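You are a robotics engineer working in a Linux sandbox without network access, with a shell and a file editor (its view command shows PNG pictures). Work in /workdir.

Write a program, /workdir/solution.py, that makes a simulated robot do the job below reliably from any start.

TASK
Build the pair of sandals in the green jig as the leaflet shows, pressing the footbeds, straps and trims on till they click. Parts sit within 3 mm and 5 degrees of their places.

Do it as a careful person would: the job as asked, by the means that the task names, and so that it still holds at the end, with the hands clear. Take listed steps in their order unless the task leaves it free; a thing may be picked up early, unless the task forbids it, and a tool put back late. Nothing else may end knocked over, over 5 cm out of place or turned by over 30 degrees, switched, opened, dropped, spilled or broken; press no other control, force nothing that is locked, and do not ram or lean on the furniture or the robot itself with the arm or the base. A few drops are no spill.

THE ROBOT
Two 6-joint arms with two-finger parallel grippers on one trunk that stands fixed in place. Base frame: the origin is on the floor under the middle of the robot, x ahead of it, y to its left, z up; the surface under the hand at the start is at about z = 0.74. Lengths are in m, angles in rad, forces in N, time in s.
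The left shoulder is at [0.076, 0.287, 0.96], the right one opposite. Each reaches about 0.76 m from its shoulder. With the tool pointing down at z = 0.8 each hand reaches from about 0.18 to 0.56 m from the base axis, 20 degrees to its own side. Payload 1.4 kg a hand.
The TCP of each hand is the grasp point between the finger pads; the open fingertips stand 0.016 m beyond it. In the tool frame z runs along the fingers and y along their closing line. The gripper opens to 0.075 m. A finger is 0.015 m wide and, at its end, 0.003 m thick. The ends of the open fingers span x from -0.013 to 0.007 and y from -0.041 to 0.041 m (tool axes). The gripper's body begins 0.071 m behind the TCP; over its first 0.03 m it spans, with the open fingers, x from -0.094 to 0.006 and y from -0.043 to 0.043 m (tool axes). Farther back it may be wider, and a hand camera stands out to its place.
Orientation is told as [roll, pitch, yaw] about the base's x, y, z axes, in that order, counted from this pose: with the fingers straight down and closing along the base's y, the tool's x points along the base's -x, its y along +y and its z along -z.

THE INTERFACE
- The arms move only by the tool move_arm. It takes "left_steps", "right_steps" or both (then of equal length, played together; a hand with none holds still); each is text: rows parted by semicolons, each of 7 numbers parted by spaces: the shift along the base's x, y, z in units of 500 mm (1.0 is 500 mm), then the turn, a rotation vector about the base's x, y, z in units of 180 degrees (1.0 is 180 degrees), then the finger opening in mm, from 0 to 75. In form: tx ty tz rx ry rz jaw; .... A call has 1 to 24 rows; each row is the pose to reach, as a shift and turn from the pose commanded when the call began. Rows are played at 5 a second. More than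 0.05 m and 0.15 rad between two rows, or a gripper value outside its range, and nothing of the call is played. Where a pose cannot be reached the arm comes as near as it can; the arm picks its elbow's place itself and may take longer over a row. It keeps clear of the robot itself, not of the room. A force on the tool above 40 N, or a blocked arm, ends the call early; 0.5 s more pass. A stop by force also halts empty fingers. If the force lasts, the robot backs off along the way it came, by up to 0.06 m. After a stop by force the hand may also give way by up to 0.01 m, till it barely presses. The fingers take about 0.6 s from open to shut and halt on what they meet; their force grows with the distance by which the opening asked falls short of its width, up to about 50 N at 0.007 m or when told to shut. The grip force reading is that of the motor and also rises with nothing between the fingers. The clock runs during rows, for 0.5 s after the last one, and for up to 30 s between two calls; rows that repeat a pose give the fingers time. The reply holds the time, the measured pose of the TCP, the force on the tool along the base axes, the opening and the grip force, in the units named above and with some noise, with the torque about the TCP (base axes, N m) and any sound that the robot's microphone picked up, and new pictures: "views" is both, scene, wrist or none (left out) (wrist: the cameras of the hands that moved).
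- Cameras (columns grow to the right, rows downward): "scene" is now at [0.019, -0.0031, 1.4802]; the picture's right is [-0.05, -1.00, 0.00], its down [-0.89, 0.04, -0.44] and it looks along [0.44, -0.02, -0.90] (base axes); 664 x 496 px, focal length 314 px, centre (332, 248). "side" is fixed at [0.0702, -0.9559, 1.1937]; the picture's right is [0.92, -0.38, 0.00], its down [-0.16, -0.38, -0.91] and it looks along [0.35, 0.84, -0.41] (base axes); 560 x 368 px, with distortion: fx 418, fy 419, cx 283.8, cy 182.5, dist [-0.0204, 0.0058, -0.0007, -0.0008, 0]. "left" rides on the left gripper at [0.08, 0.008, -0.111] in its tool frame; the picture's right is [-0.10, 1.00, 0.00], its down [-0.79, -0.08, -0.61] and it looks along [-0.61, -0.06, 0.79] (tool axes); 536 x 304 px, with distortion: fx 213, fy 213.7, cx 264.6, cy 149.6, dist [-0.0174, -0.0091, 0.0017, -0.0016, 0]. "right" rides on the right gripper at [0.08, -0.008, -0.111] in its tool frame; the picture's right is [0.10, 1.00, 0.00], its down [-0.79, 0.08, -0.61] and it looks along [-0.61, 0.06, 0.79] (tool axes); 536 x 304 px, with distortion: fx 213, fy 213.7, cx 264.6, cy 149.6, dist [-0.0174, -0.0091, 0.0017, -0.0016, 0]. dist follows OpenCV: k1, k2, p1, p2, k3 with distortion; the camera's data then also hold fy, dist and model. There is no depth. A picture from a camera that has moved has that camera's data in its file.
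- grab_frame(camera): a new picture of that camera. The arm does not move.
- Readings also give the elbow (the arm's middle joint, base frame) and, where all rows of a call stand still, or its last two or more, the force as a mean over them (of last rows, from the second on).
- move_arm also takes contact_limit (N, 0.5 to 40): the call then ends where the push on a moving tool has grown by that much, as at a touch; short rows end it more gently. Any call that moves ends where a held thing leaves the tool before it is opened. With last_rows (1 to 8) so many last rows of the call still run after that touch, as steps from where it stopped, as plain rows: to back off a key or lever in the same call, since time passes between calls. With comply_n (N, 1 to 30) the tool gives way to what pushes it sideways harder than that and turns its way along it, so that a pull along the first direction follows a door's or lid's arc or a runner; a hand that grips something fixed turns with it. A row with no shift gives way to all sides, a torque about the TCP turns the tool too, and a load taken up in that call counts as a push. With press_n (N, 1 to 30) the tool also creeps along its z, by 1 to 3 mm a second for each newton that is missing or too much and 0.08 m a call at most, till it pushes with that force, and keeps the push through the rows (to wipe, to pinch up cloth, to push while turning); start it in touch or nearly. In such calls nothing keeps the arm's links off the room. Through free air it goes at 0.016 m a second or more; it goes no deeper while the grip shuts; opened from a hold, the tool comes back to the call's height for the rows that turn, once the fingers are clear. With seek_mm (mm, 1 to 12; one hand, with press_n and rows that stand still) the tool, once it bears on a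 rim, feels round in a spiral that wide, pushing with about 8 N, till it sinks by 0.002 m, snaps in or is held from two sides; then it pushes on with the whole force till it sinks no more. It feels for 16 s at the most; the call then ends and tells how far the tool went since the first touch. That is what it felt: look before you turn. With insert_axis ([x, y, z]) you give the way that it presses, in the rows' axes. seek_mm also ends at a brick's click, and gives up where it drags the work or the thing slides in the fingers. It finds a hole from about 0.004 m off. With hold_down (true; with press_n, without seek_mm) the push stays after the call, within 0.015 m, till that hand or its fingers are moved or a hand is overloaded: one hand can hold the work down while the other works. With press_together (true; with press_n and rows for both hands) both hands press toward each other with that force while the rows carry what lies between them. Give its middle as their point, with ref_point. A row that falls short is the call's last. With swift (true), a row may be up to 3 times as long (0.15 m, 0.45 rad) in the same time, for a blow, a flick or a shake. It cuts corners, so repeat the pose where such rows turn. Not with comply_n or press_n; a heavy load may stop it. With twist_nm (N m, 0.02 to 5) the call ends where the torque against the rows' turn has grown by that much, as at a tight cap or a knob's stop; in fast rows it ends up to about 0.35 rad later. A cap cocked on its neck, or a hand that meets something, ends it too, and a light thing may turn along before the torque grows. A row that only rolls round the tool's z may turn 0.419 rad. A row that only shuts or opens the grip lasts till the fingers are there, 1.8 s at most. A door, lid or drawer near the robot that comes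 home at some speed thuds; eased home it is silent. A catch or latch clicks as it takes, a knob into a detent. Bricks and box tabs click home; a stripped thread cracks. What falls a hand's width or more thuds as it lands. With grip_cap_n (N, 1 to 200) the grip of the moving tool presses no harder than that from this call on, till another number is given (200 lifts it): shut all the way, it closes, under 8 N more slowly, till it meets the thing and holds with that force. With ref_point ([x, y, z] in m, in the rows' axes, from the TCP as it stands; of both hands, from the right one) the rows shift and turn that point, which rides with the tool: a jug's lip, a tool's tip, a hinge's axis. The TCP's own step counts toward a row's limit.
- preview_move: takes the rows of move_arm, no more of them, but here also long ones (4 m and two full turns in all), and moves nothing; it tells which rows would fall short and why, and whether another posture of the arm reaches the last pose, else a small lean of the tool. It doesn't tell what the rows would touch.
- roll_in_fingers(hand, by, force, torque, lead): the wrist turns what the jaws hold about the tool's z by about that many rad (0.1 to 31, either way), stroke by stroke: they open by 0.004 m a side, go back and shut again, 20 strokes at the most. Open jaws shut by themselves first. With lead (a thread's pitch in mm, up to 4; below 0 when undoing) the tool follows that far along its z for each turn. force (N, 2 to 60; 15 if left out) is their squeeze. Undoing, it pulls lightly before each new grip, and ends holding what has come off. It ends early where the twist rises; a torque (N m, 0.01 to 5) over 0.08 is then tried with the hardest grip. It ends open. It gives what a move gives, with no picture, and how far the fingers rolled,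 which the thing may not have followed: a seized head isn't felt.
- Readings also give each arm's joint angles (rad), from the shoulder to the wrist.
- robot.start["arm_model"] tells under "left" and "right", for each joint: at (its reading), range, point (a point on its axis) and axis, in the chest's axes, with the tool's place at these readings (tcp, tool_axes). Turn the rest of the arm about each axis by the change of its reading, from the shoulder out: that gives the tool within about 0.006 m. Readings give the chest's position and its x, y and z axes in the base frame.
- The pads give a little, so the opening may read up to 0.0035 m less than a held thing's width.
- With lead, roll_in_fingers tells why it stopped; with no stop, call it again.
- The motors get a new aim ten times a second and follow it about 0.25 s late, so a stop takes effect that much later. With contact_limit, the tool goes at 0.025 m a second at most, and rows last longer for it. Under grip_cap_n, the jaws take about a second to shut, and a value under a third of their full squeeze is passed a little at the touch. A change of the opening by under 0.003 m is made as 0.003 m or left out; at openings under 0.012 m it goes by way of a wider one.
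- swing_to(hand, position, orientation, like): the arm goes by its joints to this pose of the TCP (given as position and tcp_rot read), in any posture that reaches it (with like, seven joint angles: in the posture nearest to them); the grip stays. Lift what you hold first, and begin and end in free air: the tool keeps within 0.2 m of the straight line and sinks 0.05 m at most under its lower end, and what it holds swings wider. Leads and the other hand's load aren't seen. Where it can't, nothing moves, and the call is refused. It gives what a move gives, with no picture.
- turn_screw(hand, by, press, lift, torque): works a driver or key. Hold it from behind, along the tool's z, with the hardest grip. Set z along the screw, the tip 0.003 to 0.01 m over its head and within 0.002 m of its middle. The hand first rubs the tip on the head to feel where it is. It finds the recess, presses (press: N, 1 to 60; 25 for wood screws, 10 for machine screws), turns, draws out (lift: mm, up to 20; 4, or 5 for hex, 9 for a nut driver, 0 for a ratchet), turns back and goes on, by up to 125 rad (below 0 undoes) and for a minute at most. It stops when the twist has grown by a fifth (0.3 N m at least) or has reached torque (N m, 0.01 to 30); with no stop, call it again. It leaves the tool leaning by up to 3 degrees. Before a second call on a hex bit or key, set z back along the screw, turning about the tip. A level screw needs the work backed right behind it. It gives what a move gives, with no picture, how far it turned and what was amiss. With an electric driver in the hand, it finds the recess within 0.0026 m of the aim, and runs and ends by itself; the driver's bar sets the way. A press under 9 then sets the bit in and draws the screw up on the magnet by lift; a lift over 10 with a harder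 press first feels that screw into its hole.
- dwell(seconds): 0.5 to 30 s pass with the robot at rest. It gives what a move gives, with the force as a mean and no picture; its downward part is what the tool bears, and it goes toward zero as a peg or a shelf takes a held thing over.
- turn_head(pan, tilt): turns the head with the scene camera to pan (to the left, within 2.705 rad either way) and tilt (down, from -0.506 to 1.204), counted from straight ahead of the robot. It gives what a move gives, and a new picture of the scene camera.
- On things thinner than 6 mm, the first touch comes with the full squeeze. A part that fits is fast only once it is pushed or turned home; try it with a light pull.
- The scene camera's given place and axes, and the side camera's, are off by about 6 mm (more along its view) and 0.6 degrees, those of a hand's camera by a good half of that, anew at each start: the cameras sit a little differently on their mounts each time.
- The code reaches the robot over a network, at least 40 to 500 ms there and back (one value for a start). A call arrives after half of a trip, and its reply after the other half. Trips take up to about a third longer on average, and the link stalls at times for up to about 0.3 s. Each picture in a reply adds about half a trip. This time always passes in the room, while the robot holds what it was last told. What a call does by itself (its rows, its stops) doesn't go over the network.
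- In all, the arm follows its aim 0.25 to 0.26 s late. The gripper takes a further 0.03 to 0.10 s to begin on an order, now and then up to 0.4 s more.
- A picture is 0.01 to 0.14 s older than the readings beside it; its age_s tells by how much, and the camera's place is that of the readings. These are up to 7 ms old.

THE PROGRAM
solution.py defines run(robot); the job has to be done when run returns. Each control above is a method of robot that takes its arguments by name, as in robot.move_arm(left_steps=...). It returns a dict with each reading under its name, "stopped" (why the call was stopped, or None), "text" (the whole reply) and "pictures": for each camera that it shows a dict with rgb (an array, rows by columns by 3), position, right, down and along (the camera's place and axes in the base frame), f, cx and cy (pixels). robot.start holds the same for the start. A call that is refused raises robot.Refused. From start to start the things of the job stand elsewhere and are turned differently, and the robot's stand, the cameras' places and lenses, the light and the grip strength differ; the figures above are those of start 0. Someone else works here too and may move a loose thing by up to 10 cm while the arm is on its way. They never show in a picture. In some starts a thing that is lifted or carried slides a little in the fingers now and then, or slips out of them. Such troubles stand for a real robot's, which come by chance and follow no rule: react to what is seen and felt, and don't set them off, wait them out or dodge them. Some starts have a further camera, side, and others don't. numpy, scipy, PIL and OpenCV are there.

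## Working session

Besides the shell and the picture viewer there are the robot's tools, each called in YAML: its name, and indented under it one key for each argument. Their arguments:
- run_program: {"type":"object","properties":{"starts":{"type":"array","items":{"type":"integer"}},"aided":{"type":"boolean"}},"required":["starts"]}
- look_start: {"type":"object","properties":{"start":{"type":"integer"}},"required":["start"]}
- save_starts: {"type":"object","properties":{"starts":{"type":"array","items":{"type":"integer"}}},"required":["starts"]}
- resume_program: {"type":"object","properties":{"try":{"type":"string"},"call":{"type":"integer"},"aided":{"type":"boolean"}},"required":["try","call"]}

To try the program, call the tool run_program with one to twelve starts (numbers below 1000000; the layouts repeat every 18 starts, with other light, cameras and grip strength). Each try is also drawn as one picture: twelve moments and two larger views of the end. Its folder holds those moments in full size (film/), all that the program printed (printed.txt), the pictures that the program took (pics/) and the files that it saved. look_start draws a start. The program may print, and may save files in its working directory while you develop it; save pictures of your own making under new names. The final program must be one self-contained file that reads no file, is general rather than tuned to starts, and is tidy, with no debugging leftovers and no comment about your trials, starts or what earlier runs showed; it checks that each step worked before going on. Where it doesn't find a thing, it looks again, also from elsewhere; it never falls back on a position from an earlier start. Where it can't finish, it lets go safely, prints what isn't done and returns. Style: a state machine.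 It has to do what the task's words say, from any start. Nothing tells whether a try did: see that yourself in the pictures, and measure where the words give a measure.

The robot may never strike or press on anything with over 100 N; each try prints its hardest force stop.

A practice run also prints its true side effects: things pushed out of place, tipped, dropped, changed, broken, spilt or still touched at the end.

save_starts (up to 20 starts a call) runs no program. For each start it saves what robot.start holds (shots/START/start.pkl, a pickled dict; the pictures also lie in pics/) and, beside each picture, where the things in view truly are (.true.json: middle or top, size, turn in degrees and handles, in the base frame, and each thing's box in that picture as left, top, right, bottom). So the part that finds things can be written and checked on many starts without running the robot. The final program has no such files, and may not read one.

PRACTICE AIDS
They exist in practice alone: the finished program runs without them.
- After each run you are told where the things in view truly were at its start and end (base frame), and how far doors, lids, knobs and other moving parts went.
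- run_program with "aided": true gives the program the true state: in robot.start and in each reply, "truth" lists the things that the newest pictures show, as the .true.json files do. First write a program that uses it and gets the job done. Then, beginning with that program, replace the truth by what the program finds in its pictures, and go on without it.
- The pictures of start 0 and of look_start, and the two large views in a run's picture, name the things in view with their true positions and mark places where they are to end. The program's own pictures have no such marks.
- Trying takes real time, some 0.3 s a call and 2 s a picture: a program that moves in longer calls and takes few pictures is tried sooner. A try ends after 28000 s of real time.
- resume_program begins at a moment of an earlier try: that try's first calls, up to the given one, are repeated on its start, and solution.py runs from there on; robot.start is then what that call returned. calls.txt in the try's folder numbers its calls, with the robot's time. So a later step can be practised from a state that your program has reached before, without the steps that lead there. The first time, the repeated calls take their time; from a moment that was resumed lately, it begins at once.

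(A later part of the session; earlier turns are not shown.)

```bash
cd /workdir && wc -l src/*.py x/tap.py && cat mk.sh build.py ed.py && cat src/k_states.py
```

```text
    92 src/a_geometry.py
    70 src/b_kinematics.py
   111 src/c_mesh.py
   150 src/d_parts.py
   279 src/e_vision.py
   188 src/f_finder.py
   290 src/g_arm.py
   173 src/h_space.py
   280 src/i_plan.py
   233 src/j_world.py
   454 src/k_states.py
    71 x/tap.py
  2391 total
#!/bin/bash
# mk.sh ['extra python'] : development build of solution.py
cd /workdir; python3 build.py; (cat core.py x/tap.py; echo "$1") > solution.py; python3 -m pyflakes core.py 2>/dev/null; python3 -c "import solution"
import glob,sys
src=''.join(open(f).read() for f in sorted(glob.glob('/workdir/src/[a-z]_*.py')))
open('/workdir/core.py','w').write(src)
def sub(f,*pairs):
    f='/workdir/'+f;s=open(f).read()
    for a,b in pairs:
        assert s.count(a)==1,(f,a,s.count(a))
        s=s.replace(a,b)
    open(f,'w').write(s)
def cut(f,a,b,new):
    f='/workdir/'+f;s=open(f).read();assert s.count(a)==1,(a,s.count(a));i=s.index(a);j=s.index(b,i+1) if b else len(s)
    open(f,'w').write(s[:i]+new+s[j:])


# ---------------------------------------------------------------- the job

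HOVER = shift(z=Space.HOVER)
ENTRIES = {"outsole": 5, "cork": 26, "footbed": 6} | dict.fromkeys(STRAPS, TAB) | dict.fromkeys(TRIMS, POST)
SNAPPING = KINDS[2:]
LEANING, PUSHES = 6, (11, 16, 22, 28, 34)


class Assembly:
    """The state machine. Each state is a method that acts, checks, and returns the next state."""

    PATIENCE = 8

    def __init__(self, robot):
        self.rig = Rig(robot)
        self.pilot, self.arms = Pilot(self.rig), self.rig.arms
        self.place = self.spots = self.unseen = self.arm = self.part = self.side = self.pick = self.step = None
        self.early, self.taboos = False, []
        self.setbacks = self.looks = self.misses = self.pushes = self.snaps = 0

    def run(self):
        state = self.survey
        while state:
            try:
                state = state()
            except (Trouble, self.rig.robot.Refused) as trouble:
                print(f"Setback: {trouble}")
                self.setbacks += 1
                state = None if state == self.finish else self.finish if self.setbacks > self.PATIENCE else self.recover
        self.report()

    @property
    def hold(self):
        return self.pilot.hold

    @property
    def goal(self):
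        return self.place.place_of(self.part.kind, self.side)

    @property
    def snapped(self):
        return self.rig.snaps > self.snaps

    def space(self, without, finished=False):
        """The room for the hands as it is, or as it will be once the straps stand on the sandals."""
        return Space(self.arms, self.place.terrain(without, (*SOLE_HEIGHTS, *STRAPS) if finished else None), self.taboos)

    def planner(self, grasps=None):
        part = self.part
        held = [self.hold.grasp._replace(tool=invert(self.hold.relative), cost=np.inf)] if self.hold else []
        return Planner(self.space([part], self.early), self.place.bench, part, self.goal,
                       grasps or grasps_of(*part.identity) + held)

    def travel(self, arm, tool):
        """Moves one hand far; the other one makes room unless it holds the part."""
        self.pilot.terrain = self.place.terrain()
        if not (self.hold and self.hold.arm is not arm):
            self.pilot.park(self.arms[-arm.side])
        self.pilot.travel(arm, tool)

    # -- getting to know the bench

    def survey(self):
        for arm in self.arms.values():
            arm.find_fingers(self.rig.look(arm))
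            self.pilot.park(arm)
        for pan, tilt in ((0.0, 1.0), (0.1, 0.9), (-0.1, 1.1)):
            picture = Picture(self.rig.call("turn_head", pan=pan, tilt=tilt)["pictures"]["scene"])
            jig = find_jig(picture)
            if jig is not None:
                self.place = Workplace(self.arms, picture, jig)
                self.place.observe(picture, tiles(picture))
                return self.calibrate
        raise Trouble("the jig is not to be seen")

    def calibrate(self):
        """Each hand looks at the jig from the postures that tell the most about its arm's errors."""
        calibration = self.place.calibration
        for arm in self.arms.values():
            for view in range(10):
                done = sum(sighting[0] is arm for sighting in calibration.sightings)
                if done == 6:
                    break
                self.pilot.terrain = self.place.terrain()
                marks = apply(self.place.jig, level(circle(0.11, corners=16), 0))
                tools, shown = self.pilot.outlooks(arm, marks, 0.02 if done else 0.045)
                best = np.argsort(-shown.sum(1))[:40 if done else 1]
                self.travel(arm, max(tools[best], key=lambda tool: calibration.gain(arm, arm.rough_joints(tool))))
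                self.place.locate(arm, self.rig.look(arm))
            else:
                raise Trouble(f"the {arm.name} camera does not find the jig")
        self.place.loose = []
        self.place.map_bench(self.overview())
        self.widen_search()
        return self.search

    def overview(self):
        """Parks the arms, and looks over the whole bench with the head."""
        for arm in self.arms.values():
            self.pilot.park(arm)
        picture = Picture(self.rig.robot.grab_frame(camera="scene")["pictures"]["scene"])
        doubt = reframe(invert(self.place.jig) @ picture.pose) @ spread((5, 5, 8), 0.5)
        found = hunt(picture, self.place.work(), self.place.jig, doubt, 0.6, tries=10)
        if found.support > 0.4:
            picture.pose = self.place.jig @ invert(found.pose) @ picture.pose
        self.place.observe(picture, tiles(picture))
        return picture

    def widen_search(self, lost=None):
        """Weighs each spot of the bench by how likely an unseen part lies there."""
        self.spots = Terrain.grid()[64:300:8, 100:620:8].reshape(-1, 3)
        x, y = apply(invert(self.place.jig), self.spots)[:, :2].T
        self.unseen = np.where((abs(y) < 0.62) & (x > -0.27) & (x < 0.2), np.where(x < -0.03, 1, 0.2), 0)
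        self.unseen[(abs(x) < 0.13) & (abs(y) < 0.12)] = 0
        self.unseen *= np.where(abs(y) < 0.45, 1, 0.3)
        if lost is not None:
            self.unseen = self.unseen * 0.1 + np.exp(-(norm(self.spots - lost) / 0.1) ** 2)
        self.looks = 0

    def search(self):
        """Looks with the hands' cameras where nothing has been seen closely, till all parts are known."""
        if not self.place.missing() or self.looks >= 12:
            return self.choose
        self.looks += 1
        self.pilot.terrain = self.place.terrain()
        options = []
        for arm in self.arms.values():
            tools, shown = self.pilot.outlooks(arm, self.spots, 0.03)
            gains = shown @ self.unseen * (1 if arm.side in self.pilot.parked else 1.5)
            options.append((gains.max(), arm, tools[gains.argmax()], shown[gains.argmax()]))
        _, arm, tool, shown = max(options, key=lambda option: option[0])
        arm.jaw = WIDEST
        self.travel(arm, tool)
        picture = self.rig.look(arm).without(arm.fingers)
        self.place.observe(picture, tiles(picture), self.place.missing())
        self.unseen[shown] *= 0.1
        return self.search

    # -- fetching a part

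    def choose(self):
        """Takes the next step of the leaflet, with the part and the sandal that are easiest."""
        kinds = [kind for kind in KINDS if any(kind not in built for built in self.place.built.values())]
        if not kinds:
            return self.finish
        for self.part, self.side, self.early, way in self.options(kinds[0]):
            self.pick = way(self.planner())
            if self.pick:
                self.arm = self.pick.arm
                return self.approach
        self.overview()
        self.widen_search()
        raise Trouble(f"no {kinds[0]} is found within reach")

    def options(self, kind):
        """What may be done next, the most pressing first: part, sandal, whether it is too early, and the way to plan."""
        due = [(part, side) for part in self.place.loose if part.kind == kind or {part.kind, kind} <= set(TRIMS)
               for side in self.place.sides_for(part)]
        due.sort(key=lambda option: (not self.place.on_jig(option[0]), KINDS.index(option[0].kind),
                                     option[0] is not self.part, option[1] != getattr(self.arm, "side", 1)))
        if kind not in TRIMS:
            later = self.space(self.place.loose, finished=True)
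            for part in self.place.loose:
                if part.kind in TRIMS and not np.isfinite(later.takings(part.pose, grasps_of(*part.identity))).any():
                    yield part, self.place.sides_for(part)[0], True, lambda plan: plan.early_pick(self.space([plan.part]))
        yield from ((part, side, False, Planner.best_pick) for part, side in due)
        yield from ((part, side, False, Planner.best_drag) for part, side in due if kind in ("cork", "footbed"))

    def approach(self):
        """Hovers over the part, and makes sure that it lies there as thought."""
        arm, expected, grasp = self.arm, self.part, self.pick.grasp
        arm.jaw = grasp.opening
        self.travel(arm, HOVER @ expected.pose @ grasp.tool)
        picture = self.rig.look(arm).without(arm.fingers)
        found = [part for part in self.place.observe(picture, expected.centre[None, :2])
                 if part.identity == expected.identity and part.overlaps(expected)]
        if not found:
            self.taboos.append((arm.side, expected.pose @ grasp.tool))
            self.lose(expected.centre)
            self.place.observe(picture, tiles(picture), [expected.identity])
            raise Trouble(f"the {expected.kind} is not where it was seen")
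        self.part = found[0]
        change = misfit(expected.kind, expected.pose, self.part.pose)
        if norm(change[:3]) > 0.008 or norm(change[3:]) > 6 * DEG:
            return self.choose
        self.part.pose = expected.pose @ from_vector(change)
        return self.drag if self.pick.slide else self.take

    def lose(self, where):
        self.place.forget(self.part)
        self.pilot.hold = None
        self.widen_search(where)

    def drag(self):
        """Draws a part nearer with the fingertips on its top."""
        arm, tool = self.arm, self.part.pose @ self.pick.grasp.tool
        self.rig.steer(arm, shift(z=6 * MM) @ tool, 3 * MM, 3 * MM)
        self.rig.stroke(arm, tool, np.linspace(0, self.pick.slide, 20), LEANING)
        way = offset(tool, arm.tool)
        self.rig.glide(arm, HOVER @ arm.tool, 0.015)
        self.part.pose = shift(*way[:2]) @ self.part.pose
        self.setbacks += 1
        return self.choose

    def take(self):
        arm, part, grasp = self.arm, self.part, self.pick.grasp
        self.rig.steer(arm, shift(z=0.018) @ part.pose @ grasp.tool, across=2 * MM, upright=4 * MM)
        doubt = upright_spread(part.pose, (2, 2, 1), (0.5, 0.5, 2))
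        found = fit([self.rig.look(arm)], [(part.shape, SAME)], part.pose, doubt, arm.fingers + self.place.work(self.place.jig))
        lying = found.pose if found.support > 0.4 else part.pose
        self.lower(arm, lying @ grasp.tool)
        self.close(arm, grasp, lying)
        self.rig.glide(arm, HOVER @ arm.tool, 0.015)
        return self.inspect

    def lower(self, arm, tool):
        self.rig.glide(arm, tool, 0.006, free=False)
        for _ in range(2):
            miss = offset(arm.tool, tool)
            if norm(miss[:2]) > 1.8 * MM or miss[2] < -1 * MM:
                self.rig.sweep(arm, [arm.aim + arm.joints_for(tool) - arm.joints])

    def close(self, arm, grasp, placement):
        """Shuts the fingers on the part, gently at first, as they draw it to their middle."""
        relative = invert(arm.tool) @ placement
        self.taboos.append((arm.side, placement @ grasp.tool))
        self.rig.grip(arm, 0, 10)
        self.rig.grip(arm, 0)
        self.place.forget(self.part)
        self.pilot.hold = Hold(arm, self.part.shape, grasp, shift(y=-(relative @ grasp.tool)[1, 3]) @ relative)

    def still_held(self):
        width = self.hold.grasp.width
        return max(width - 8 * MM, 0.6 * MM) < self.hold.arm.opening < width + 6 * MM

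    def find_in_hand(self, picture, doubt, others=(), tries=0):
        hold = self.hold
        bodies, others = [(hold.shape, SAME)], hold.arm.fingers + list(others)
        found = fit([picture], bodies, hold.pose, doubt, others)
        if tries and found.support < 0.55:
            found = max(found, hunt(picture, bodies, hold.pose, 3 * doubt, 0.6, others, tries), key=lambda one: one.support)
        if found.support > 0.3:
            hold.relative = invert(hold.arm.tool) @ found.pose
        return found.support > 0.3

    def inspect(self):
        """Finds how the part sits in the fingers, and plans the way on from there."""
        hold = self.hold
        doubt = reframe(invert(hold.relative)) @ spread((2, 0.7, 2), (1.5, 4, 2))
        if not self.still_held() or not self.find_in_hand(self.rig.look(hold.arm), doubt, tries=15):
            self.put_aside()
            raise Trouble(f"the {self.part.kind} is not held as it should be")
        self.step = self.planner().next_step(hold.arm.side, self.early)
        if self.step is None:
            self.put_aside()
            raise Trouble(f"there is no way to go on with the {self.part.kind}")
        self.misses, self.pushes, self.snaps = 0, 0, self.rig.snaps
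        return {"fit": self.align, "rest": self.rest, "pass": self.hand_over}[self.step.action]

    def put_aside(self):
        """Sets whatever is between the fingers down on a bare spot, and lets go."""
        arm, hold = self.hold.arm, self.hold
        tool = self.planner().last_resort(arm, hold.pose) if arm.opening > 0.6 * MM else None
        if tool is not None:
            self.travel(arm, HOVER @ tool)
            self.rig.glide(arm, tool, 0.01, free=False)
        self.lose(hold.pose[:3, 3])
        self.let_go(arm, hold.grasp.opening)

    def let_go(self, arm, opening):
        arm.load = np.zeros(6)
        self.rig.grip(arm, opening)
        self.pilot.hold = None
        self.rig.glide(arm, HOVER @ arm.tool, 0.01)

    # -- changing the grasp

    def rest(self):
        hold, spot = self.hold, self.step.pose
        self.travel(hold.arm, HOVER @ spot @ invert(hold.relative))
        self.find_in_hand(self.rig.look(hold.arm), spread(1, 1.5))
        self.rig.glide(hold.arm, shift(z=0.01) @ spot @ invert(hold.relative))
        self.rig.glide(hold.arm, shift(z=-3 * MM) @ spot @ invert(hold.relative), 0.005, free=False)
        self.let_go(hold.arm, hold.grasp.opening)
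        self.part = Part(self.part.kind, self.part.side, spot, self.part.score, 2 * MM)
        self.place.loose.append(self.part)
        return self.choose

    def hand_over(self):
        hold, grasp = self.hold, self.step.grasp
        giver, taker = hold.arm, self.arms[-hold.arm.side]
        self.travel(giver, self.step.pose @ invert(hold.relative))
        self.find_in_hand(self.rig.look(giver), spread(1, 1.5))
        taker.jaw = grasp.opening
        self.travel(taker, hold.pose @ grasp.tool @ shift(z=-Space.HOVER))
        offered = [(hold.shape, SAME), *fingers(invert(hold.relative), giver.opening)]
        seen = hunt(self.rig.look(taker), offered, hold.pose, spread(4, 2), 0.6, taker.fingers, 10)
        if seen.support < 0.3:
            raise Trouble(f"the {taker.name} hand does not see the {self.part.kind} in the other one")
        self.rig.steer(taker, seen.pose @ grasp.tool @ shift(z=-0.025), 2 * MM, 3 * MM)
        seen = fit([self.rig.look(taker)], offered, seen.pose, spread(1.5, 1), taker.fingers)
        self.rig.steer(taker, seen.pose @ grasp.tool, 1.5 * MM, 1.5 * MM, pace=0.008)
        self.close(taker, grasp, seen.pose)
        self.arm = taker
        if not self.still_held():
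            self.pilot.hold = hold
            self.rig.grip(taker, grasp.opening)
            self.rig.glide(taker, taker.tool @ shift(z=-Space.HOVER), 0.01)
            raise Trouble(f"the {taker.name} hand has missed the {self.part.kind}")
        self.rig.grip(giver, hold.grasp.opening)
        self.rig.glide(giver, giver.tool @ shift(z=-Space.HOVER), 0.012)
        self.pilot.park(giver)
        return self.inspect

    # -- building it in

    def over(self, height):
        """The tool's pose that holds the part this many mm over its place."""
        goal = min(self.goal @ symmetries(self.part.kind), key=lambda pose_: abs(pose_ - self.step.pose)[:3, :3].sum())
        return shift(z=height * MM) @ goal @ invert(self.hold.relative)

    def measure(self):
        """Finds hand, sandal and held part in one picture; returns how the part stands to its place."""
        hold = self.hold
        picture = self.rig.look(hold.arm)
        self.place.locate(hold.arm, picture, [(hold.shape, hold.relative)])
        if self.place.built[self.side]:
            self.place.find_sandal(picture, self.side, [hold.body, *hold.arm.fingers])
        self.find_in_hand(picture, spread(0.8, 1.2), self.place.work(self.place.jig))
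        return misfit(self.part.kind, self.goal, hold.pose)

    def align(self):
        arm, entry = self.hold.arm, ENTRIES[self.part.kind]
        if not self.misses:
            self.travel(arm, self.over(entry + 35))
        self.rig.steer(arm, self.over(entry + 13), 3 * MM, 4 * MM)
        self.measure()
        self.rig.steer(arm, self.over(entry + 5), 1.5 * MM, 2.5 * MM)
        self.measure()
        self.rig.steer(arm, self.over(entry + 3), 0.8 * MM, 2.5 * MM)
        return self.insert

    def insert(self):
        arm, kind = self.hold.arm, self.part.kind
        self.rig.feel_around(arm, self.over(ENTRIES[kind]), (5 if kind in ("cork", "footbed", *STRAPS) else 3.5) * MM)
        if not self.snapped and self.measure()[2] > (ENTRIES[kind] - 2.2) * MM:
            self.misses += 1
            if self.misses > 3:
                raise Trouble(f"the {kind} does not go into its place")
            self.rig.glide(arm, self.over(ENTRIES[kind] + 13), 0.005, free=False)
            return self.align
        if kind in SNAPPING:
            return self.press
        self.rig.glide(arm, self.over(-4), 0.004, free=False)
        return self.release

    def push_home(self, arm):
        """Pushes in short strokes, harder each time, till the part snaps in or the arm can do no more."""
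        anchor = arm.tool
        try:
            self.rig.bear_down(arm, anchor, LEANING)
            for force in PUSHES:
                if not self.snapped:
                    self.rig.bear_down(arm, anchor, force, LEANING)
            self.rig.bear_down(arm, anchor, 0.5)
        except Trouble:
            self.rig.take_stock(arm)

    def press(self):
        self.push_home(self.hold.arm)
        return self.release

    def release(self):
        hold = self.hold
        self.part = Part(*self.part.identity, hold.pose, 1, 1 * MM)
        self.place.loose.append(self.part)
        self.let_go(hold.arm, hold.grasp.loosened)
        return self.verify

    def find_in_place(self):
        """Finds the part that has been let go on its sandal; returns whether it did."""
        arm, part = self.arm, self.part
        picture = self.rig.look(arm)
        self.place.locate(arm, picture, [(part.shape, invert(arm.tool) @ self.goal)])
        found = hunt(picture, [(part.shape, SAME)], self.goal, spread(2, 2), 0.6, arm.fingers + self.place.work(self.place.jig), 8)
        part.pose = found.pose
        return found.support > 0.3

    def verify(self):
        """Looks whether the part sits in its place; one that has not snapped in is pushed again."""
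        part, seen = self.part, self.find_in_place()
        miss = misfit(part.kind, self.goal, part.pose)
        if not self.snapped and (not seen or norm(miss[:2]) > 2.5 * MM or miss[2] > 4 * MM or norm(miss[3:5]) > 4 * DEG):
            if not seen:
                self.lose(part.centre)
            raise Trouble(f"the {part.kind} does not sit in its place")
        if part.kind in SNAPPING and not self.snapped:
            return self.push
        if part.kind == "outsole":
            self.place.outsoles[self.side] = self.place.outsoles[self.side] @ from_vector(miss * (1, 1, 0, 0, 0, 1))
        self.place.forget(part)
        self.place.built[self.side].append(part.kind)
        self.setbacks, self.taboos = 0, []
        return self.search

    def push(self):
        """Pushes a part home with the fingertips, in the posture in which an arm is strongest."""
        pick = self.planner(touches_of(*self.part.identity)).best_push()
        self.pushes += 1
        if not pick or self.pushes > 2:
            raise Trouble(f"the {self.part.kind} has not snapped in")
        self.arm = arm = pick.arm
        arm.jaw = pick.grasp.opening
        self.taboos.append((arm.side, self.goal @ pick.grasp.tool))
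        self.travel(arm, HOVER @ self.goal @ pick.grasp.tool)
        self.rig.steer(arm, shift(z=0.018) @ self.goal @ pick.grasp.tool, 2 * MM, 3 * MM)
        tool = (self.part.pose if self.find_in_place() else self.goal) @ pick.grasp.tool
        self.rig.steer(arm, shift(z=5 * MM) @ tool, 0.8 * MM, 2.5 * MM)
        self.rig.stroke(arm, tool, [0], 2.5)
        self.push_home(arm)
        self.let_go(arm, arm.jaw)
        return self.verify

    # -- trouble, and the end

    def recover(self):
        for arm in self.arms.values():
            if arm.adrift:
                self.rig.take_stock(arm)
                self.rig.glide(arm, shift(z=0.03) @ arm.tool, 0.01, free=False)
        if self.place is None:
            return self.survey
        if self.unseen is None:
            return self.calibrate
        return self.inspect if self.hold else self.search

    def finish(self):
        if self.hold:
            self.put_aside()
        if self.place:
            self.pilot.terrain = self.place.terrain()
        for arm in self.arms.values():
            self.pilot.park(arm)

    def report(self):
        left = [f"{NAMES[side]} {kind}" for kind in KINDS for side in SIDES
                if not self.place or kind not in self.place.built[side]]
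        print("Not built in: " + ", ".join(left) if left else "Both sandals are built.")


def run(robot):
    Assembly(robot).run()
```

```bash
cd /workdir && cat src/j_world.py
```

```text
# ---------------------------------------------------------------- what is known of the bench

STOCK = {(kind, side): 1 for kind in SOLE_HEIGHTS for side in SIDES} | {(kind, 1): 2 for kind in (*STRAPS, *TRIMS)}
CLEAR = dict.fromkeys(KINDS, 0.5) | dict.fromkeys(TRIMS, 0.35)


class Hold:
    """A part in a hand, with its pose in the tool's frame as it was taken and as it was last seen."""

    def __init__(self, arm, part, grasp, relative):
        self.arm, self.kind, self.shape, self.grasp = arm, part.kind, part.shape, grasp
        self.taken = self.relative = relative
        self.slid = False

    @property
    def pose(self):
        return self.arm.tool @ self.relative

    @property
    def body(self):
        return self.shape, self.pose

    @property
    def sight(self):
        """The direction from the part to the hand's camera, in the part's frame."""
        way = (invert(self.taken) @ self.arm.mount)[:3, 3]
        return way / norm(way)

    @property
    def firm(self):
        return max(self.grasp.width - 8 * MM, 0.6 * MM) < self.arm.opening < self.grasp.width + 6 * MM

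    def find(self, picture, others=()):
        """Finds the part between the fingers; a trim is too small to show its distance and its tilt."""
        bodies, others, frame = [(self.shape, SAME)], self.arm.fingers + list(others), self.arm.tool @ self.taken
        doubt = wide = reframe(invert(self.taken)) @ spread((2, 0.7, 2), (1.5, 4, 2))
        if self.kind in TRIMS:
            doubt = spread(1.5, 0.3)
            doubt[:3] -= 0.9 * np.outer(self.sight, self.sight) @ doubt[:3]
        found = fit([picture], bodies, frame, doubt, others, shaded=True)
        if found.support < 0.65:
            other = hunt(picture, bodies, frame, 3 * wide, 0.7, others, 12, shaded=True)
            if other.support > found.support + 0.15:
                found, self.taken, self.slid = other, invert(self.arm.tool) @ other.pose, True
        if found.support > CLEAR[self.kind]:
            self.relative = invert(self.arm.tool) @ found.pose
        return found.support > CLEAR[self.kind]


class Workplace:
    """The jig, the parts that lie loose, and those that are built in."""

    def __init__(self, arms, picture, jig):
        self.calibration = Calibration(list(arms.values()), jig)
        self.loose, self.built = [], {side: [] for side in SIDES}
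        self.outsoles = {side: shift(y=side * SANDAL_SPACING * MM) for side in SIDES}
        self.map_bench(picture)

    def map_bench(self, picture):
        self.bench = Bench(picture)
        self.bench.explain(JIG, self.jig)

    @property
    def jig(self):
        return self.calibration.jig

    def place_of(self, kind, side):
        return self.jig @ self.outsoles[side] @ seat(kind)

    def sandal(self, side, kinds=None):
        """The parts of a sandal, in the frame of its outsole."""
        return [(shape_of(kind, side), seat(kind)) for kind in kinds or self.built[side]]

    def work(self, frame=SAME, kinds=None, sides=SIDES):
        """The jig with what is built on it."""
        return [(JIG, frame)] + [(shape, frame @ self.outsoles[side] @ placement)
                                 for side in sides for shape, placement in self.sandal(side, kinds)]

    def terrain(self, without=(), kinds=None):
        loose = [part.body for part in self.loose if part not in without]
        return Terrain(self.bench.ground, self.work(self.jig, kinds) + loose)

    def on_jig(self, part):
        return (abs(apply(invert(self.jig), part.centre)[:2]) < (0.135, 0.125)).all()

    def forget(self, part):
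        self.loose = [other for other in self.loose if other is not part]

    def due(self, kind, side):
        """How many such parts are still to be built in."""
        return sum(kind not in self.built[one] for one in ([side] if kind in SOLE_HEIGHTS else SIDES))

    def sides_for(self, part):
        """The sandals that a part may go to; of two like parts, the one more to the left goes to the left."""
        sides = [side for side in ([part.side] if part.kind in SOLE_HEIGHTS else SIDES) if part.kind not in self.built[side]]
        twins = [other for other in self.loose if other.identity == part.identity and other is not part]
        return [1 if part.centre[1] > twins[0].centre[1] else -1] if twins and len(sides) == 2 else sides

    def missing(self):
        return [identity for identity in STOCK
                if sum(part.identity == identity for part in self.loose) < self.due(*identity)]

    def review(self, picture, part):
        """A known part as a picture shows it: found again, gone (None), or unchanged where it can't tell."""
        eye = picture.pose[:3, 3]
        nearer = [other.body for other in self.loose if norm(other.centre - eye) < norm(part.centre - eye)]
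        view = picture.without(nearer if self.on_jig(part) else nearer + self.work(self.jig)[1:])
        shown = view.shows(part.points).mean()
        if shown < 0.4 or view.grain(part.centre) > max(1.1 * part.grain, 1.3 * MM):
            return part
        if self.on_jig(part):
            found = hunt(view, [(part.shape, SAME)], part.pose, spread(2, 3), 0.6, self.work(self.jig), 6)
            return Part(*part.identity, found.pose, 1, view.grain(part.centre)) if found.support > 0.4 else part
        again = examine(view, part, 5)
        if again.score > -0.06 or again.support > 0.7:
            return again
        return part if again.score > -0.15 or again.support > 0.55 or shown < 0.8 else None

    def observe(self, picture, centres, wanted=None):
        """Checks the known loose parts, looks for others around these points, and returns those that it saw."""
        before, due = self.loose, [identity for identity in STOCK if self.due(*identity)]
        known = list(filter(None, [self.review(picture, part) for part in before]))
        found = [part for part in find_parts(picture, wanted or due, centres) if not self.on_jig(part)]
        unsure = [part for part in known if part in before
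                  and any(part.identity == new.identity and part.overlaps(new) and new.grain < 1.3 * part.grain for new in found)]
        merged = distinct([part for part in found + known if part not in unsure])
        self.loose = [part for identity in due
                      for part in [part for part in merged if part.identity == identity][:self.due(*identity)]]
        for part in self.loose:
            self.bench.explain(*part.body)
        return [part for part in self.loose if part not in before]

    def locate(self, arm, picture, others=()):
        """Sets a hand's pose right by how its camera sees the jig; returns whether it did."""
        calibration, arm.local = self.calibration, SAME
        picture.pose = arm.tool @ arm.mount
        before = arm.fingers + [(shape, arm.tool @ relative) for shape, relative in others]
        if sum(sighting[0] is arm for sighting in calibration.sightings) < 2:
            found = hunt(picture, self.work(), self.jig, calibration.doubt(arm) * 1.5, 0.7, before)
        else:
            found = fit([picture], self.work(), self.jig, calibration.doubt(arm) * 3, before, count=700)
        if found.support < 0.5 or found.length < 100:
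            return False
        seen = invert(arm.tool) @ found.pose
        calibration.add(arm, picture, found)
        arm.local = self.jig @ invert(seen) @ invert(arm.tool)
        picture.pose = arm.tool @ arm.mount
        return True

    def find_sandal(self, picture, side, others):
        """Follows the little play that a sandal has between the jig's pins."""
        found = fit([picture], self.sandal(side), self.jig @ self.outsoles[side], spread((1.2, 0.6, 0.01), (0.01, 0.01, 0.4)),
                    self.work(self.jig, sides=[-side]) + others, count=500)
        if found.support > 0.5:
            self.outsoles[side] = invert(self.jig) @ found.pose


class Pilot:
    """Takes the hands through free space."""

    def __init__(self, rig):
        self.rig, self.terrain, self.hold = rig, Terrain(np.full(Terrain.SIZE, TABLE, np.float32), []), None
        self.random = np.random.default_rng(0)
        self.parked = set()

    def shortfall(self, arm, postures):
        """By how much each posture lacks a wide berth."""
        balls, lacks = arm.balls(postures), [0.015 - berth(arm.side, postures, arm.jaw or arm.opening)]
        other = self.rig.arms[-arm.side]
        near = other.balls(other.joints)
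        if self.hold:
            load = carry(self.hold.relative, skin(self.hold.shape, 20 * MM))
            if self.hold.arm is arm:
                load = carry(arm.base @ chain(arm.side, postures + arm.errors[0])[0], load)
                balls = np.concatenate([balls, load], -2)
                lacks.append(0.015 - stand_gap(load, 0.06))
            else:
                near = np.vstack([near, carry(other.tool, load)])
        if other.side in self.parked:
            near = near[:10]
        return np.maximum(np.max([*lacks, 0.025 - gaps(balls, near), -self.terrain.clearance(balls, 0.014, 0.025)], 0), 0)

    def best_path(self, arm, paths):
        paths = np.array(paths)
        paths[:, 1:-1] = np.clip(paths[:, 1:-1], np.maximum(LOWEST + 0.05, (-9, -9, STRAIGHT_ELBOW + 0.45, -9, -9, -9)),
                                 HIGHEST - 0.05)
        costs = []
        for path in paths:
            lengths = norm(np.diff(path, axis=0) * (1, 1, 1, 0.5, 0.5, 0.3))
            postures = np.vstack([np.linspace(a, b, int(length / 0.04) + 2) for a, b, length in zip(path, path[1:], lengths)])
            lack = self.shortfall(arm, postures)
            costs.append((lengths.sum() + 100 * lack.max() + 10 * lack.sum(), lack.max() - max(lack[0], lack[-1])))
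        best = np.argmin(np.array(costs)[:, 0])
        return paths[best], costs[best][1]

    def travel(self, arm, tool):
        arm.local = SAME
        ends, goal = np.array([arm.tool, tool]), arm.joints_for(tool)
        paths = []
        for rise, least in itertools.product((0, 0.03, 0.07, 0.12, 0.18), (0, 0.25)):
            raised = ends.copy()
            raised[:, 0, 3] = np.where(abs(ends[:, 1, 3]) < STAND[1, 1], np.maximum(ends[:, 0, 3], least), ends[:, 0, 3])
            raised[:, 2, 3] = np.maximum(ends[:, 2, 3], ends[:, 2, 3].min() + rise)
            first, last = map(arm.joints_for, raised)
            paths.append(np.array([arm.joints, first, (first + last) / 2, last, goal]))
        path, lack = self.best_path(arm, paths)
        for width in (0.4, 0.25, 0.15):
            if lack > 2 * MM:
                detours = self.random.normal(size=(40, 5, 6)) * width * np.array([0, 0.25, 1, 0.25, 0])[:, None]
                path, lack = self.best_path(arm, [path, *paths, *(path + detours)])
        self.parked.discard(arm.side)
        self.rig.sweep(arm, [arm.aim_for(posture) for posture in path[1:]])
        self.rig.arrive(arm)

    def park(self, arm):
        if arm.side not in self.parked:
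            self.travel(arm, PARKED[arm.side])
            self.parked.add(arm.side)

    def outlooks(self, arm, points, spare, count=1500):
        """Free poses of a hand over the bench, and which of the points its camera has close in view from each."""
        low, high = (-1.2, 0.18, 0.86, -1.8, -0.45, -0.35), (1.2, 0.5, 1.05, 1.8, 0.8, 0.35)
        tools = np.array([shift(*LINKS[0, :2] * (1, arm.side)) @ turn(z=azimuth) @ shift(radius, 0, height) @ turn(z=yaw)
                          @ turn(roll, -tilt) @ DOWNWARD
                          for azimuth, radius, height, yaw, tilt, roll in self.random.uniform(low, high, (count, 6))])
        tools = tools[Space(self.rig.arms, self.terrain).cost(arm, tools, WIDEST, spare=spare) < 2.5]
        view, shown = copy.copy(arm.view), []
        for tool in tools:
            view.pose = tool @ arm.mount
            shown.append(view.shows(points, 12) & (norm(points - view.pose[:3, 3]) < 0.36))
        return tools, np.array(shown).reshape(len(tools), len(points))
```

```bash
cd /workdir && cat src/g_arm.py
```

```text
# ---------------------------------------------------------------- where the hands truly are

WIDEST = 0.075
BACKLASH = 0.003
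# Of each joint: its offset, its give under load (rad per N m) and its lag behind the last motion.
USUAL_ERRORS = np.array([[0, 0, 0, 0, 0, 0], [0, 0.7, 0.5, 9, 12, 7.5], [-2, 0, 0, 0, -1, -1]]) / 1000
ERROR_SPREADS = np.array([[20, 15, 15, 40, 40, 40], [0.01, 1, 1.5, 4, 4, 3], [1, 0.3, 0.3, 0.5, 1, 1]]) / 1000
# The same for how far the readings trail the command, and how much that scatters from move to move.
USUAL_LAGS = np.array([[0, 0, 0, 0, 0, 0], [0, 0, 0, 0, 0, 0], [2.2, 7, 5, 3, 0.8, 3]]) / 1000
LAG_SPREADS = np.array([[5, 6, 6, 6, 6, 6], [0, 1.5, 2, 5, 5, 5], [1, 3, 3, 2, 1, 1.5]]) / 1000
LAG_SCATTER = np.array([1, 2, 3.5, 2.5, 1, 1]) / 1000


def box(x0, x1, y0, y1, z0, z1):
    return np.array(list(itertools.product((x0, x1), (y0, y1), (z0, z1)))) * MM


class Arm:
    """One arm: its readings, what it was last told, and the errors that lie between readings and truth."""

    def __init__(self, side, reply):
        self.side, self.name = side, NAMES[side]
        self.errors, self.base, self.local = USUAL_ERRORS, np.eye(4), np.eye(4)
        self.joints, self.slack, self.load = None, np.zeros(6), np.zeros(6)
        self.read(reply)
        self.aim, self.jaw, self.adrift = self.joints, min(self.opening, WIDEST), False
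        self.lags, self.lag_covariance = USUAL_LAGS, LAG_SPREADS.T[:, None] ** 2 * np.eye(3)
        self.learnt_at = self.joints
        self.given_mount = invert(chain(side, self.joints)[0]) @ Picture(reply["pictures"][self.name]).pose
        self.fingertips = Estimate(invert(self.given_mount), reframe(self.given_mount) @ spread((2.2, 2.2, 4.5), 0.2))
        self.mount = self.given_mount

    def read(self, reply):
        rotation = pose(Rotation.from_euler("xyz", reply[self.name + "_tcp_rot"]).as_matrix())
        self.follow(shift(*reply[self.name + "_position"]) @ rotation @ DOWNWARD)
        self.opening = reply[self.name + "_grip_width"]
        self.force = np.array(reply[self.name + "_contact_force"])

    def follow(self, reading):
        joints = solve(self.side, reading)
        if self.joints is not None:
            self.slack = np.clip(self.slack + (joints - self.joints) / BACKLASH, -1, 1)
        self.joints = joints

    def causes(self, joints):
        slack = np.clip(self.slack + (joints - self.joints) / BACKLASH, -1, 1)
        return np.array([np.ones(6), weight_torques(self.side, joints) + self.load, slack])

    @property
    def tool(self):
        joints = self.joints + (self.errors * self.causes(self.joints)).sum(0)
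        return self.local @ self.base @ chain(self.side, joints)[0]

    @property
    def fingers(self):
        return fingers(self.tool, self.opening)

    def joints_for(self, tool):
        """The readings at which the tool truly has this pose."""
        true = solve(self.side, invert(self.local @ self.base) @ tool)
        joints = true - (self.errors * self.causes(self.joints)).sum(0)
        return true - (self.errors * self.causes(joints)).sum(0)

    def rough_joints(self, tools):
        """The same for many poses, without the errors that depend on load."""
        return solve(self.side, invert(self.base) @ tools) - self.errors[0]

    def aim_for(self, joints):
        return joints + (self.lags * self.causes(joints)).sum(0)

    def torques(self, joints, force):
        """What an upward force on the fingertips does about each joint."""
        return torques(self.side, joints, apply(chain(self.side, joints)[0], (0, 0, 0.008)), (0, 0, force))

    def pushing_aim(self, joints, slack, force):
        """The command that makes the hand push straight down in this posture."""
        lag = (self.lags * [np.ones(6), weight_torques(self.side, joints), slack]).sum(0)
        return joints + lag - self.torques(joints, force) / STIFFNESS

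    def balls(self, joints):
        """The links and the hand in one or many postures."""
        tools = self.base @ chain(self.side, joints + self.errors[0])[0]
        return np.concatenate([link_balls(self.side, joints), carry(tools, hand_balls(self.jaw or self.opening))], -2)

    def learn_lag(self):
        """A Kalman step for each joint, after a move through free air."""
        causes = self.causes(self.joints).T
        self.lag_covariance[:, 0, 0] += (min(0.3 + 2 * abs(self.joints - self.learnt_at).max(), 1.2) * LAG_SCATTER) ** 2
        self.learnt_at = self.joints
        pull = np.einsum("jab,jb->ja", self.lag_covariance, causes)
        gain = pull / ((pull * causes).sum(1) + LAG_SCATTER ** 2)[:, None]
        miss = np.clip(self.aim - self.aim_for(self.joints), -0.02, 0.02)
        self.lags = self.lags + (gain * miss[:, None]).T
        self.lag_covariance = self.lag_covariance - gain[:, :, None] * pull[:, None]

    def picture(self, reply):
        picture = Picture(reply["pictures"][self.name])
        self.follow(picture.pose @ invert(self.given_mount))
        picture.pose = self.tool @ self.mount
        width = 500 * self.opening + 27
        picture.block(apply(self.tool, box(-94, 8, -width, width, -56, -110)), 2)
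        picture.block(apply(self.tool, box(-94, 8, -45, 45, -66, -130)), 2)
        return picture

    def find_fingers(self, picture):
        """Measures how the camera sits on the hand, from the fingers' outlines."""
        found = fit([picture], fingers(np.eye(4), self.opening), picture.pose @ self.fingertips.pose,
                    self.fingertips.doubt)
        if found.support > 0.6:
            self.fingertips = Estimate(invert(picture.pose) @ found.pose, found.doubt, found.support)
            self.mount = invert(self.fingertips.pose)
        self.view = picture.without(fingers(picture.pose @ self.fingertips.pose, self.opening))


class Calibration:
    """Finds the arms' errors and the jig's pose from all that the hands' cameras have seen of the jig.

    The unknowns: six of the jig and the trunk, then for each arm its joints' errors, its camera and its base.
    """

    JIG_DOUBT = spread((15, 15, 0), (0, 0, 2))[:, [0, 1, 5]]
    TRUNK_DOUBT = reframe(shift(z=LINKS[0, 2])) @ spread((0, 0, 4), (0.5, 1.2, 0))[:, 2:5]
    OWN = {1: slice(6, 36), -1: slice(36, 66)}

    def __init__(self, arms, jig):
        self.arms, self.first_guess, self.jig = arms, jig, jig
        self.sightings = []
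        self.state, self.covariance = np.zeros(66), np.eye(66)

    @staticmethod
    def base_doubt(arm):
        return reframe(shift(*LINKS[0] * (1, arm.side, 1))) @ spread(2, 0.25)

    def predict(self, arm, joints, causes):
        """The jig as the camera should see it, how that depends on the unknowns, and its scatter."""
        joints = joints + (arm.errors * causes).sum(0)
        tool = arm.base @ chain(arm.side, joints)[0]
        at_base, at_tool = reframe(invert(self.jig) @ arm.base), reframe(invert(self.jig) @ tool)
        motions = at_base @ screws(arm.side, joints)
        slopes = np.zeros((6, len(self.state)))
        slopes[:, :6] = np.c_[self.JIG_DOUBT, -at_base @ self.TRUNK_DOUBT]
        slopes[:, self.OWN[arm.side]] = np.hstack([*(-motions * (causes * ERROR_SPREADS)[:, None]),
                                                   at_tool @ arm.fingertips.doubt, -at_base @ self.base_doubt(arm)])
        scatter = np.c_[motions * (0.0008, 0.0003, 0.0003, 0.0005, 0.0006, 0.0006), at_tool @ spread(0.25, 0.08)]
        return invert(tool @ arm.mount) @ self.jig, slopes, scatter @ scatter.T

    def doubt(self, arm):
        """How unsure the jig's pose is from where the camera stands now."""
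        _, slopes, scatter = self.predict(arm, arm.joints, arm.causes(arm.joints))
        return np.linalg.cholesky(slopes @ self.covariance @ slopes.T + scatter)

    def gain(self, arm, joints):
        """How much a look from this posture would tell."""
        _, slopes, scatter = self.predict(arm, joints, arm.causes(joints))
        noise = scatter + spread(0.5, 0.2) ** 2
        return np.linalg.slogdet(slopes @ self.covariance @ slopes.T + noise)[1] - np.linalg.slogdet(noise)[1]

    def add(self, arm, picture, found):
        self.sightings.append((arm, arm.joints, arm.causes(arm.joints), invert(picture.pose) @ found.pose,
                               found.doubt @ found.doubt.T))
        for _ in range(2 if len(self.sightings) < 12 else 1):
            self.improve()

    def improve(self):
        information, pull = np.eye(len(self.state)), -self.state
        for arm, joints, causes, seen, noise in self.sightings:
            due, slopes, scatter = self.predict(arm, joints, causes)
            miss = to_vector(invert(due) @ seen)
            weights = np.linalg.inv(noise + scatter)
            if len(self.sightings) > 12:
                weights /= 1 + miss @ weights @ miss / 40
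            information += slopes.T @ weights @ slopes
            pull = pull + slopes.T @ weights @ miss
        self.covariance = np.linalg.inv(information)
        self.state = self.state + self.covariance @ pull
        self.jig = self.first_guess @ from_vector(self.JIG_DOUBT @ self.state[:3])
        for arm in self.arms:
            errors, camera, base = np.split(self.state[self.OWN[arm.side]], (18, 24))
            arm.errors = USUAL_ERRORS + errors.reshape(3, 6) * ERROR_SPREADS
            arm.mount = invert(arm.fingertips.pose @ from_vector(arm.fingertips.doubt @ camera))
            arm.base = from_vector(self.TRUNK_DOUBT @ self.state[3:6] + self.base_doubt(arm) @ base)


# ---------------------------------------------------------------- moving

class Rig:
    """The robot's controls, told in true poses."""

    def __init__(self, robot):
        self.robot = robot
        self.arms = {side: Arm(side, robot.start) for side in SIDES}
        self.snaps = 0

    def call(self, control, **arguments):
        reply = getattr(self.robot, control)(**arguments)
        for arm in self.arms.values():
            arm.read(reply)
        self.snaps += reply["text"].count("snap")
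        return reply

    def play(self, arm, postures, **options):
        """Sends postures as rows."""
        for batch in np.array_split(postures, (len(postures) + 23) // 24):
            start, *tools = chain(arm.side, [arm.aim, *batch])[0]
            rows = [[*offset(start, tool) / np.repeat((0.5, np.pi), 3), arm.jaw / MM] for tool in tools]
            text = "; ".join(" ".join(f"{value:.6f}" for value in row) for row in rows)
            reply = self.call("move_arm", **{arm.name + "_steps": text}, **options)
            arm.aim = batch[-1]
            if reply["stopped"] or "commanded pose" in reply["text"]:
                arm.adrift = True
                raise Trouble(f"the {arm.name} arm was stopped: {reply['stopped'] or 'it is held back'}")

    def sweep(self, arm, aims, pace=0.04):
        """Goes through these commands, by the joints, in rows of at most `pace`."""
        postures = [arm.aim]
        for aim in aims:
            tools = chain(arm.side, np.linspace(postures[-1], aim, 21))[0]
            steps = np.array([offset(a, b) for a, b in zip(tools, tools[1:])])
            count = 20 * max(norm(steps[:, :3]).max() / pace, norm(steps[:, 3:]).max() / 0.135)
            postures += list(np.linspace(postures[-1], aim, int(count) + 2)[1:])
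        self.play(arm, postures[1:])

    def arrive(self, arm):
        """Checks a move through free air, and learns from it."""
        if abs(arm.aim - arm.aim_for(arm.joints)).max() > 0.05:
            arm.adrift = True
            raise Trouble(f"the {arm.name} arm fell short of its aim")
        arm.learn_lag()

    def glide(self, arm, tool, pace=0.02, free=True):
        """Goes to a pose in a straight line."""
        arm.load = np.zeros(6)
        start = arm.tool
        way = offset(start, tool)
        shares = np.linspace(0, 1, int(max(norm(way[:3]) / 0.02, norm(way[3:]) / 0.1)) + 2)[1:]
        self.sweep(arm, [arm.aim_for(arm.joints_for(displaced(start, way * share))) for share in shares], pace)
        if free:
            self.arrive(arm)

    def steer(self, arm, tool, across=1 * MM, upright=2 * MM, tries=3, pace=0.02):
        """Glides to a pose, and corrects till it is near enough."""
        for _ in range(tries):
            self.glide(arm, tool, pace)
            miss = offset(arm.tool, tool)
            if norm(miss[:2]) < across and abs(miss[2]) < upright:
                break

    def grip(self, arm, opening, force=200):
        arm.jaw = min(opening, WIDEST)
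        self.play(arm, [arm.aim] * 3, grip_cap_n=force)

    def bear_down(self, arm, tool, *forces):
        """Pushes straight down with each force in turn on what the hand rests on, keeping the hand over this pose."""
        tool, aims = shift(z=arm.tool[2, 3] - tool[2, 3]) @ tool, []
        for force in forces:
            arm.load = arm.torques(arm.joints, force)
            aims.append(arm.pushing_aim(arm.joints_for(tool), np.zeros(6), force))
        self.sweep(arm, aims, 0.016)

    def stroke(self, arm, tool, points, force):
        """Leans on the work at a pose, and goes through points (x + yj) around it."""
        slack, before, aims = arm.slack, arm.joints, []
        for row, point in enumerate([0, 0, 0, *points]):
            joints = arm.joints_for(shift(point.real, point.imag) @ tool)
            slack, before = np.clip(slack + (joints - before) / BACKLASH, -1, 1), joints
            aims.append(arm.pushing_aim(joints, slack, force * min(row / 2, 1)))
        self.play(arm, aims)

    def feel_bench(self, arm, tool):
        """Sets the hand's height right by a light touch of the fingertips on the bench below a pose."""
        self.glide(arm, shift(z=6 * MM) @ tool)
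        self.glide(arm, shift(z=-6 * MM) @ tool, 0.004, free=False)
        self.bear_down(arm, tool, 3)
        lowest = min(apply(placement, shape.points)[:, 2].min() for shape, placement in arm.fingers)
        arm.local = shift(z=np.clip(TABLE - lowest, -6 * MM, 6 * MM)) @ arm.local

    def take_stock(self, arm):
        """Sets the command anew, where a stop has left it unknown."""
        arm.load = np.zeros(6)
        reading = chain(arm.side, arm.aim_for(arm.joints))[0]
        angles = Rotation.from_matrix((reading @ DOWNWARD)[:3, :3]).as_euler("xyz")
        arm.aim, arm.adrift = arm.aim_for(arm.joints), False
        self.call("swing_to", hand=arm.name, position=reading[:3, 3].tolist(), orientation=angles.tolist())

    def look(self, arm):
        reply = self.robot.grab_frame(camera=arm.name)
        self.snaps += reply["text"].count("snap")
        return arm.picture(reply)
```

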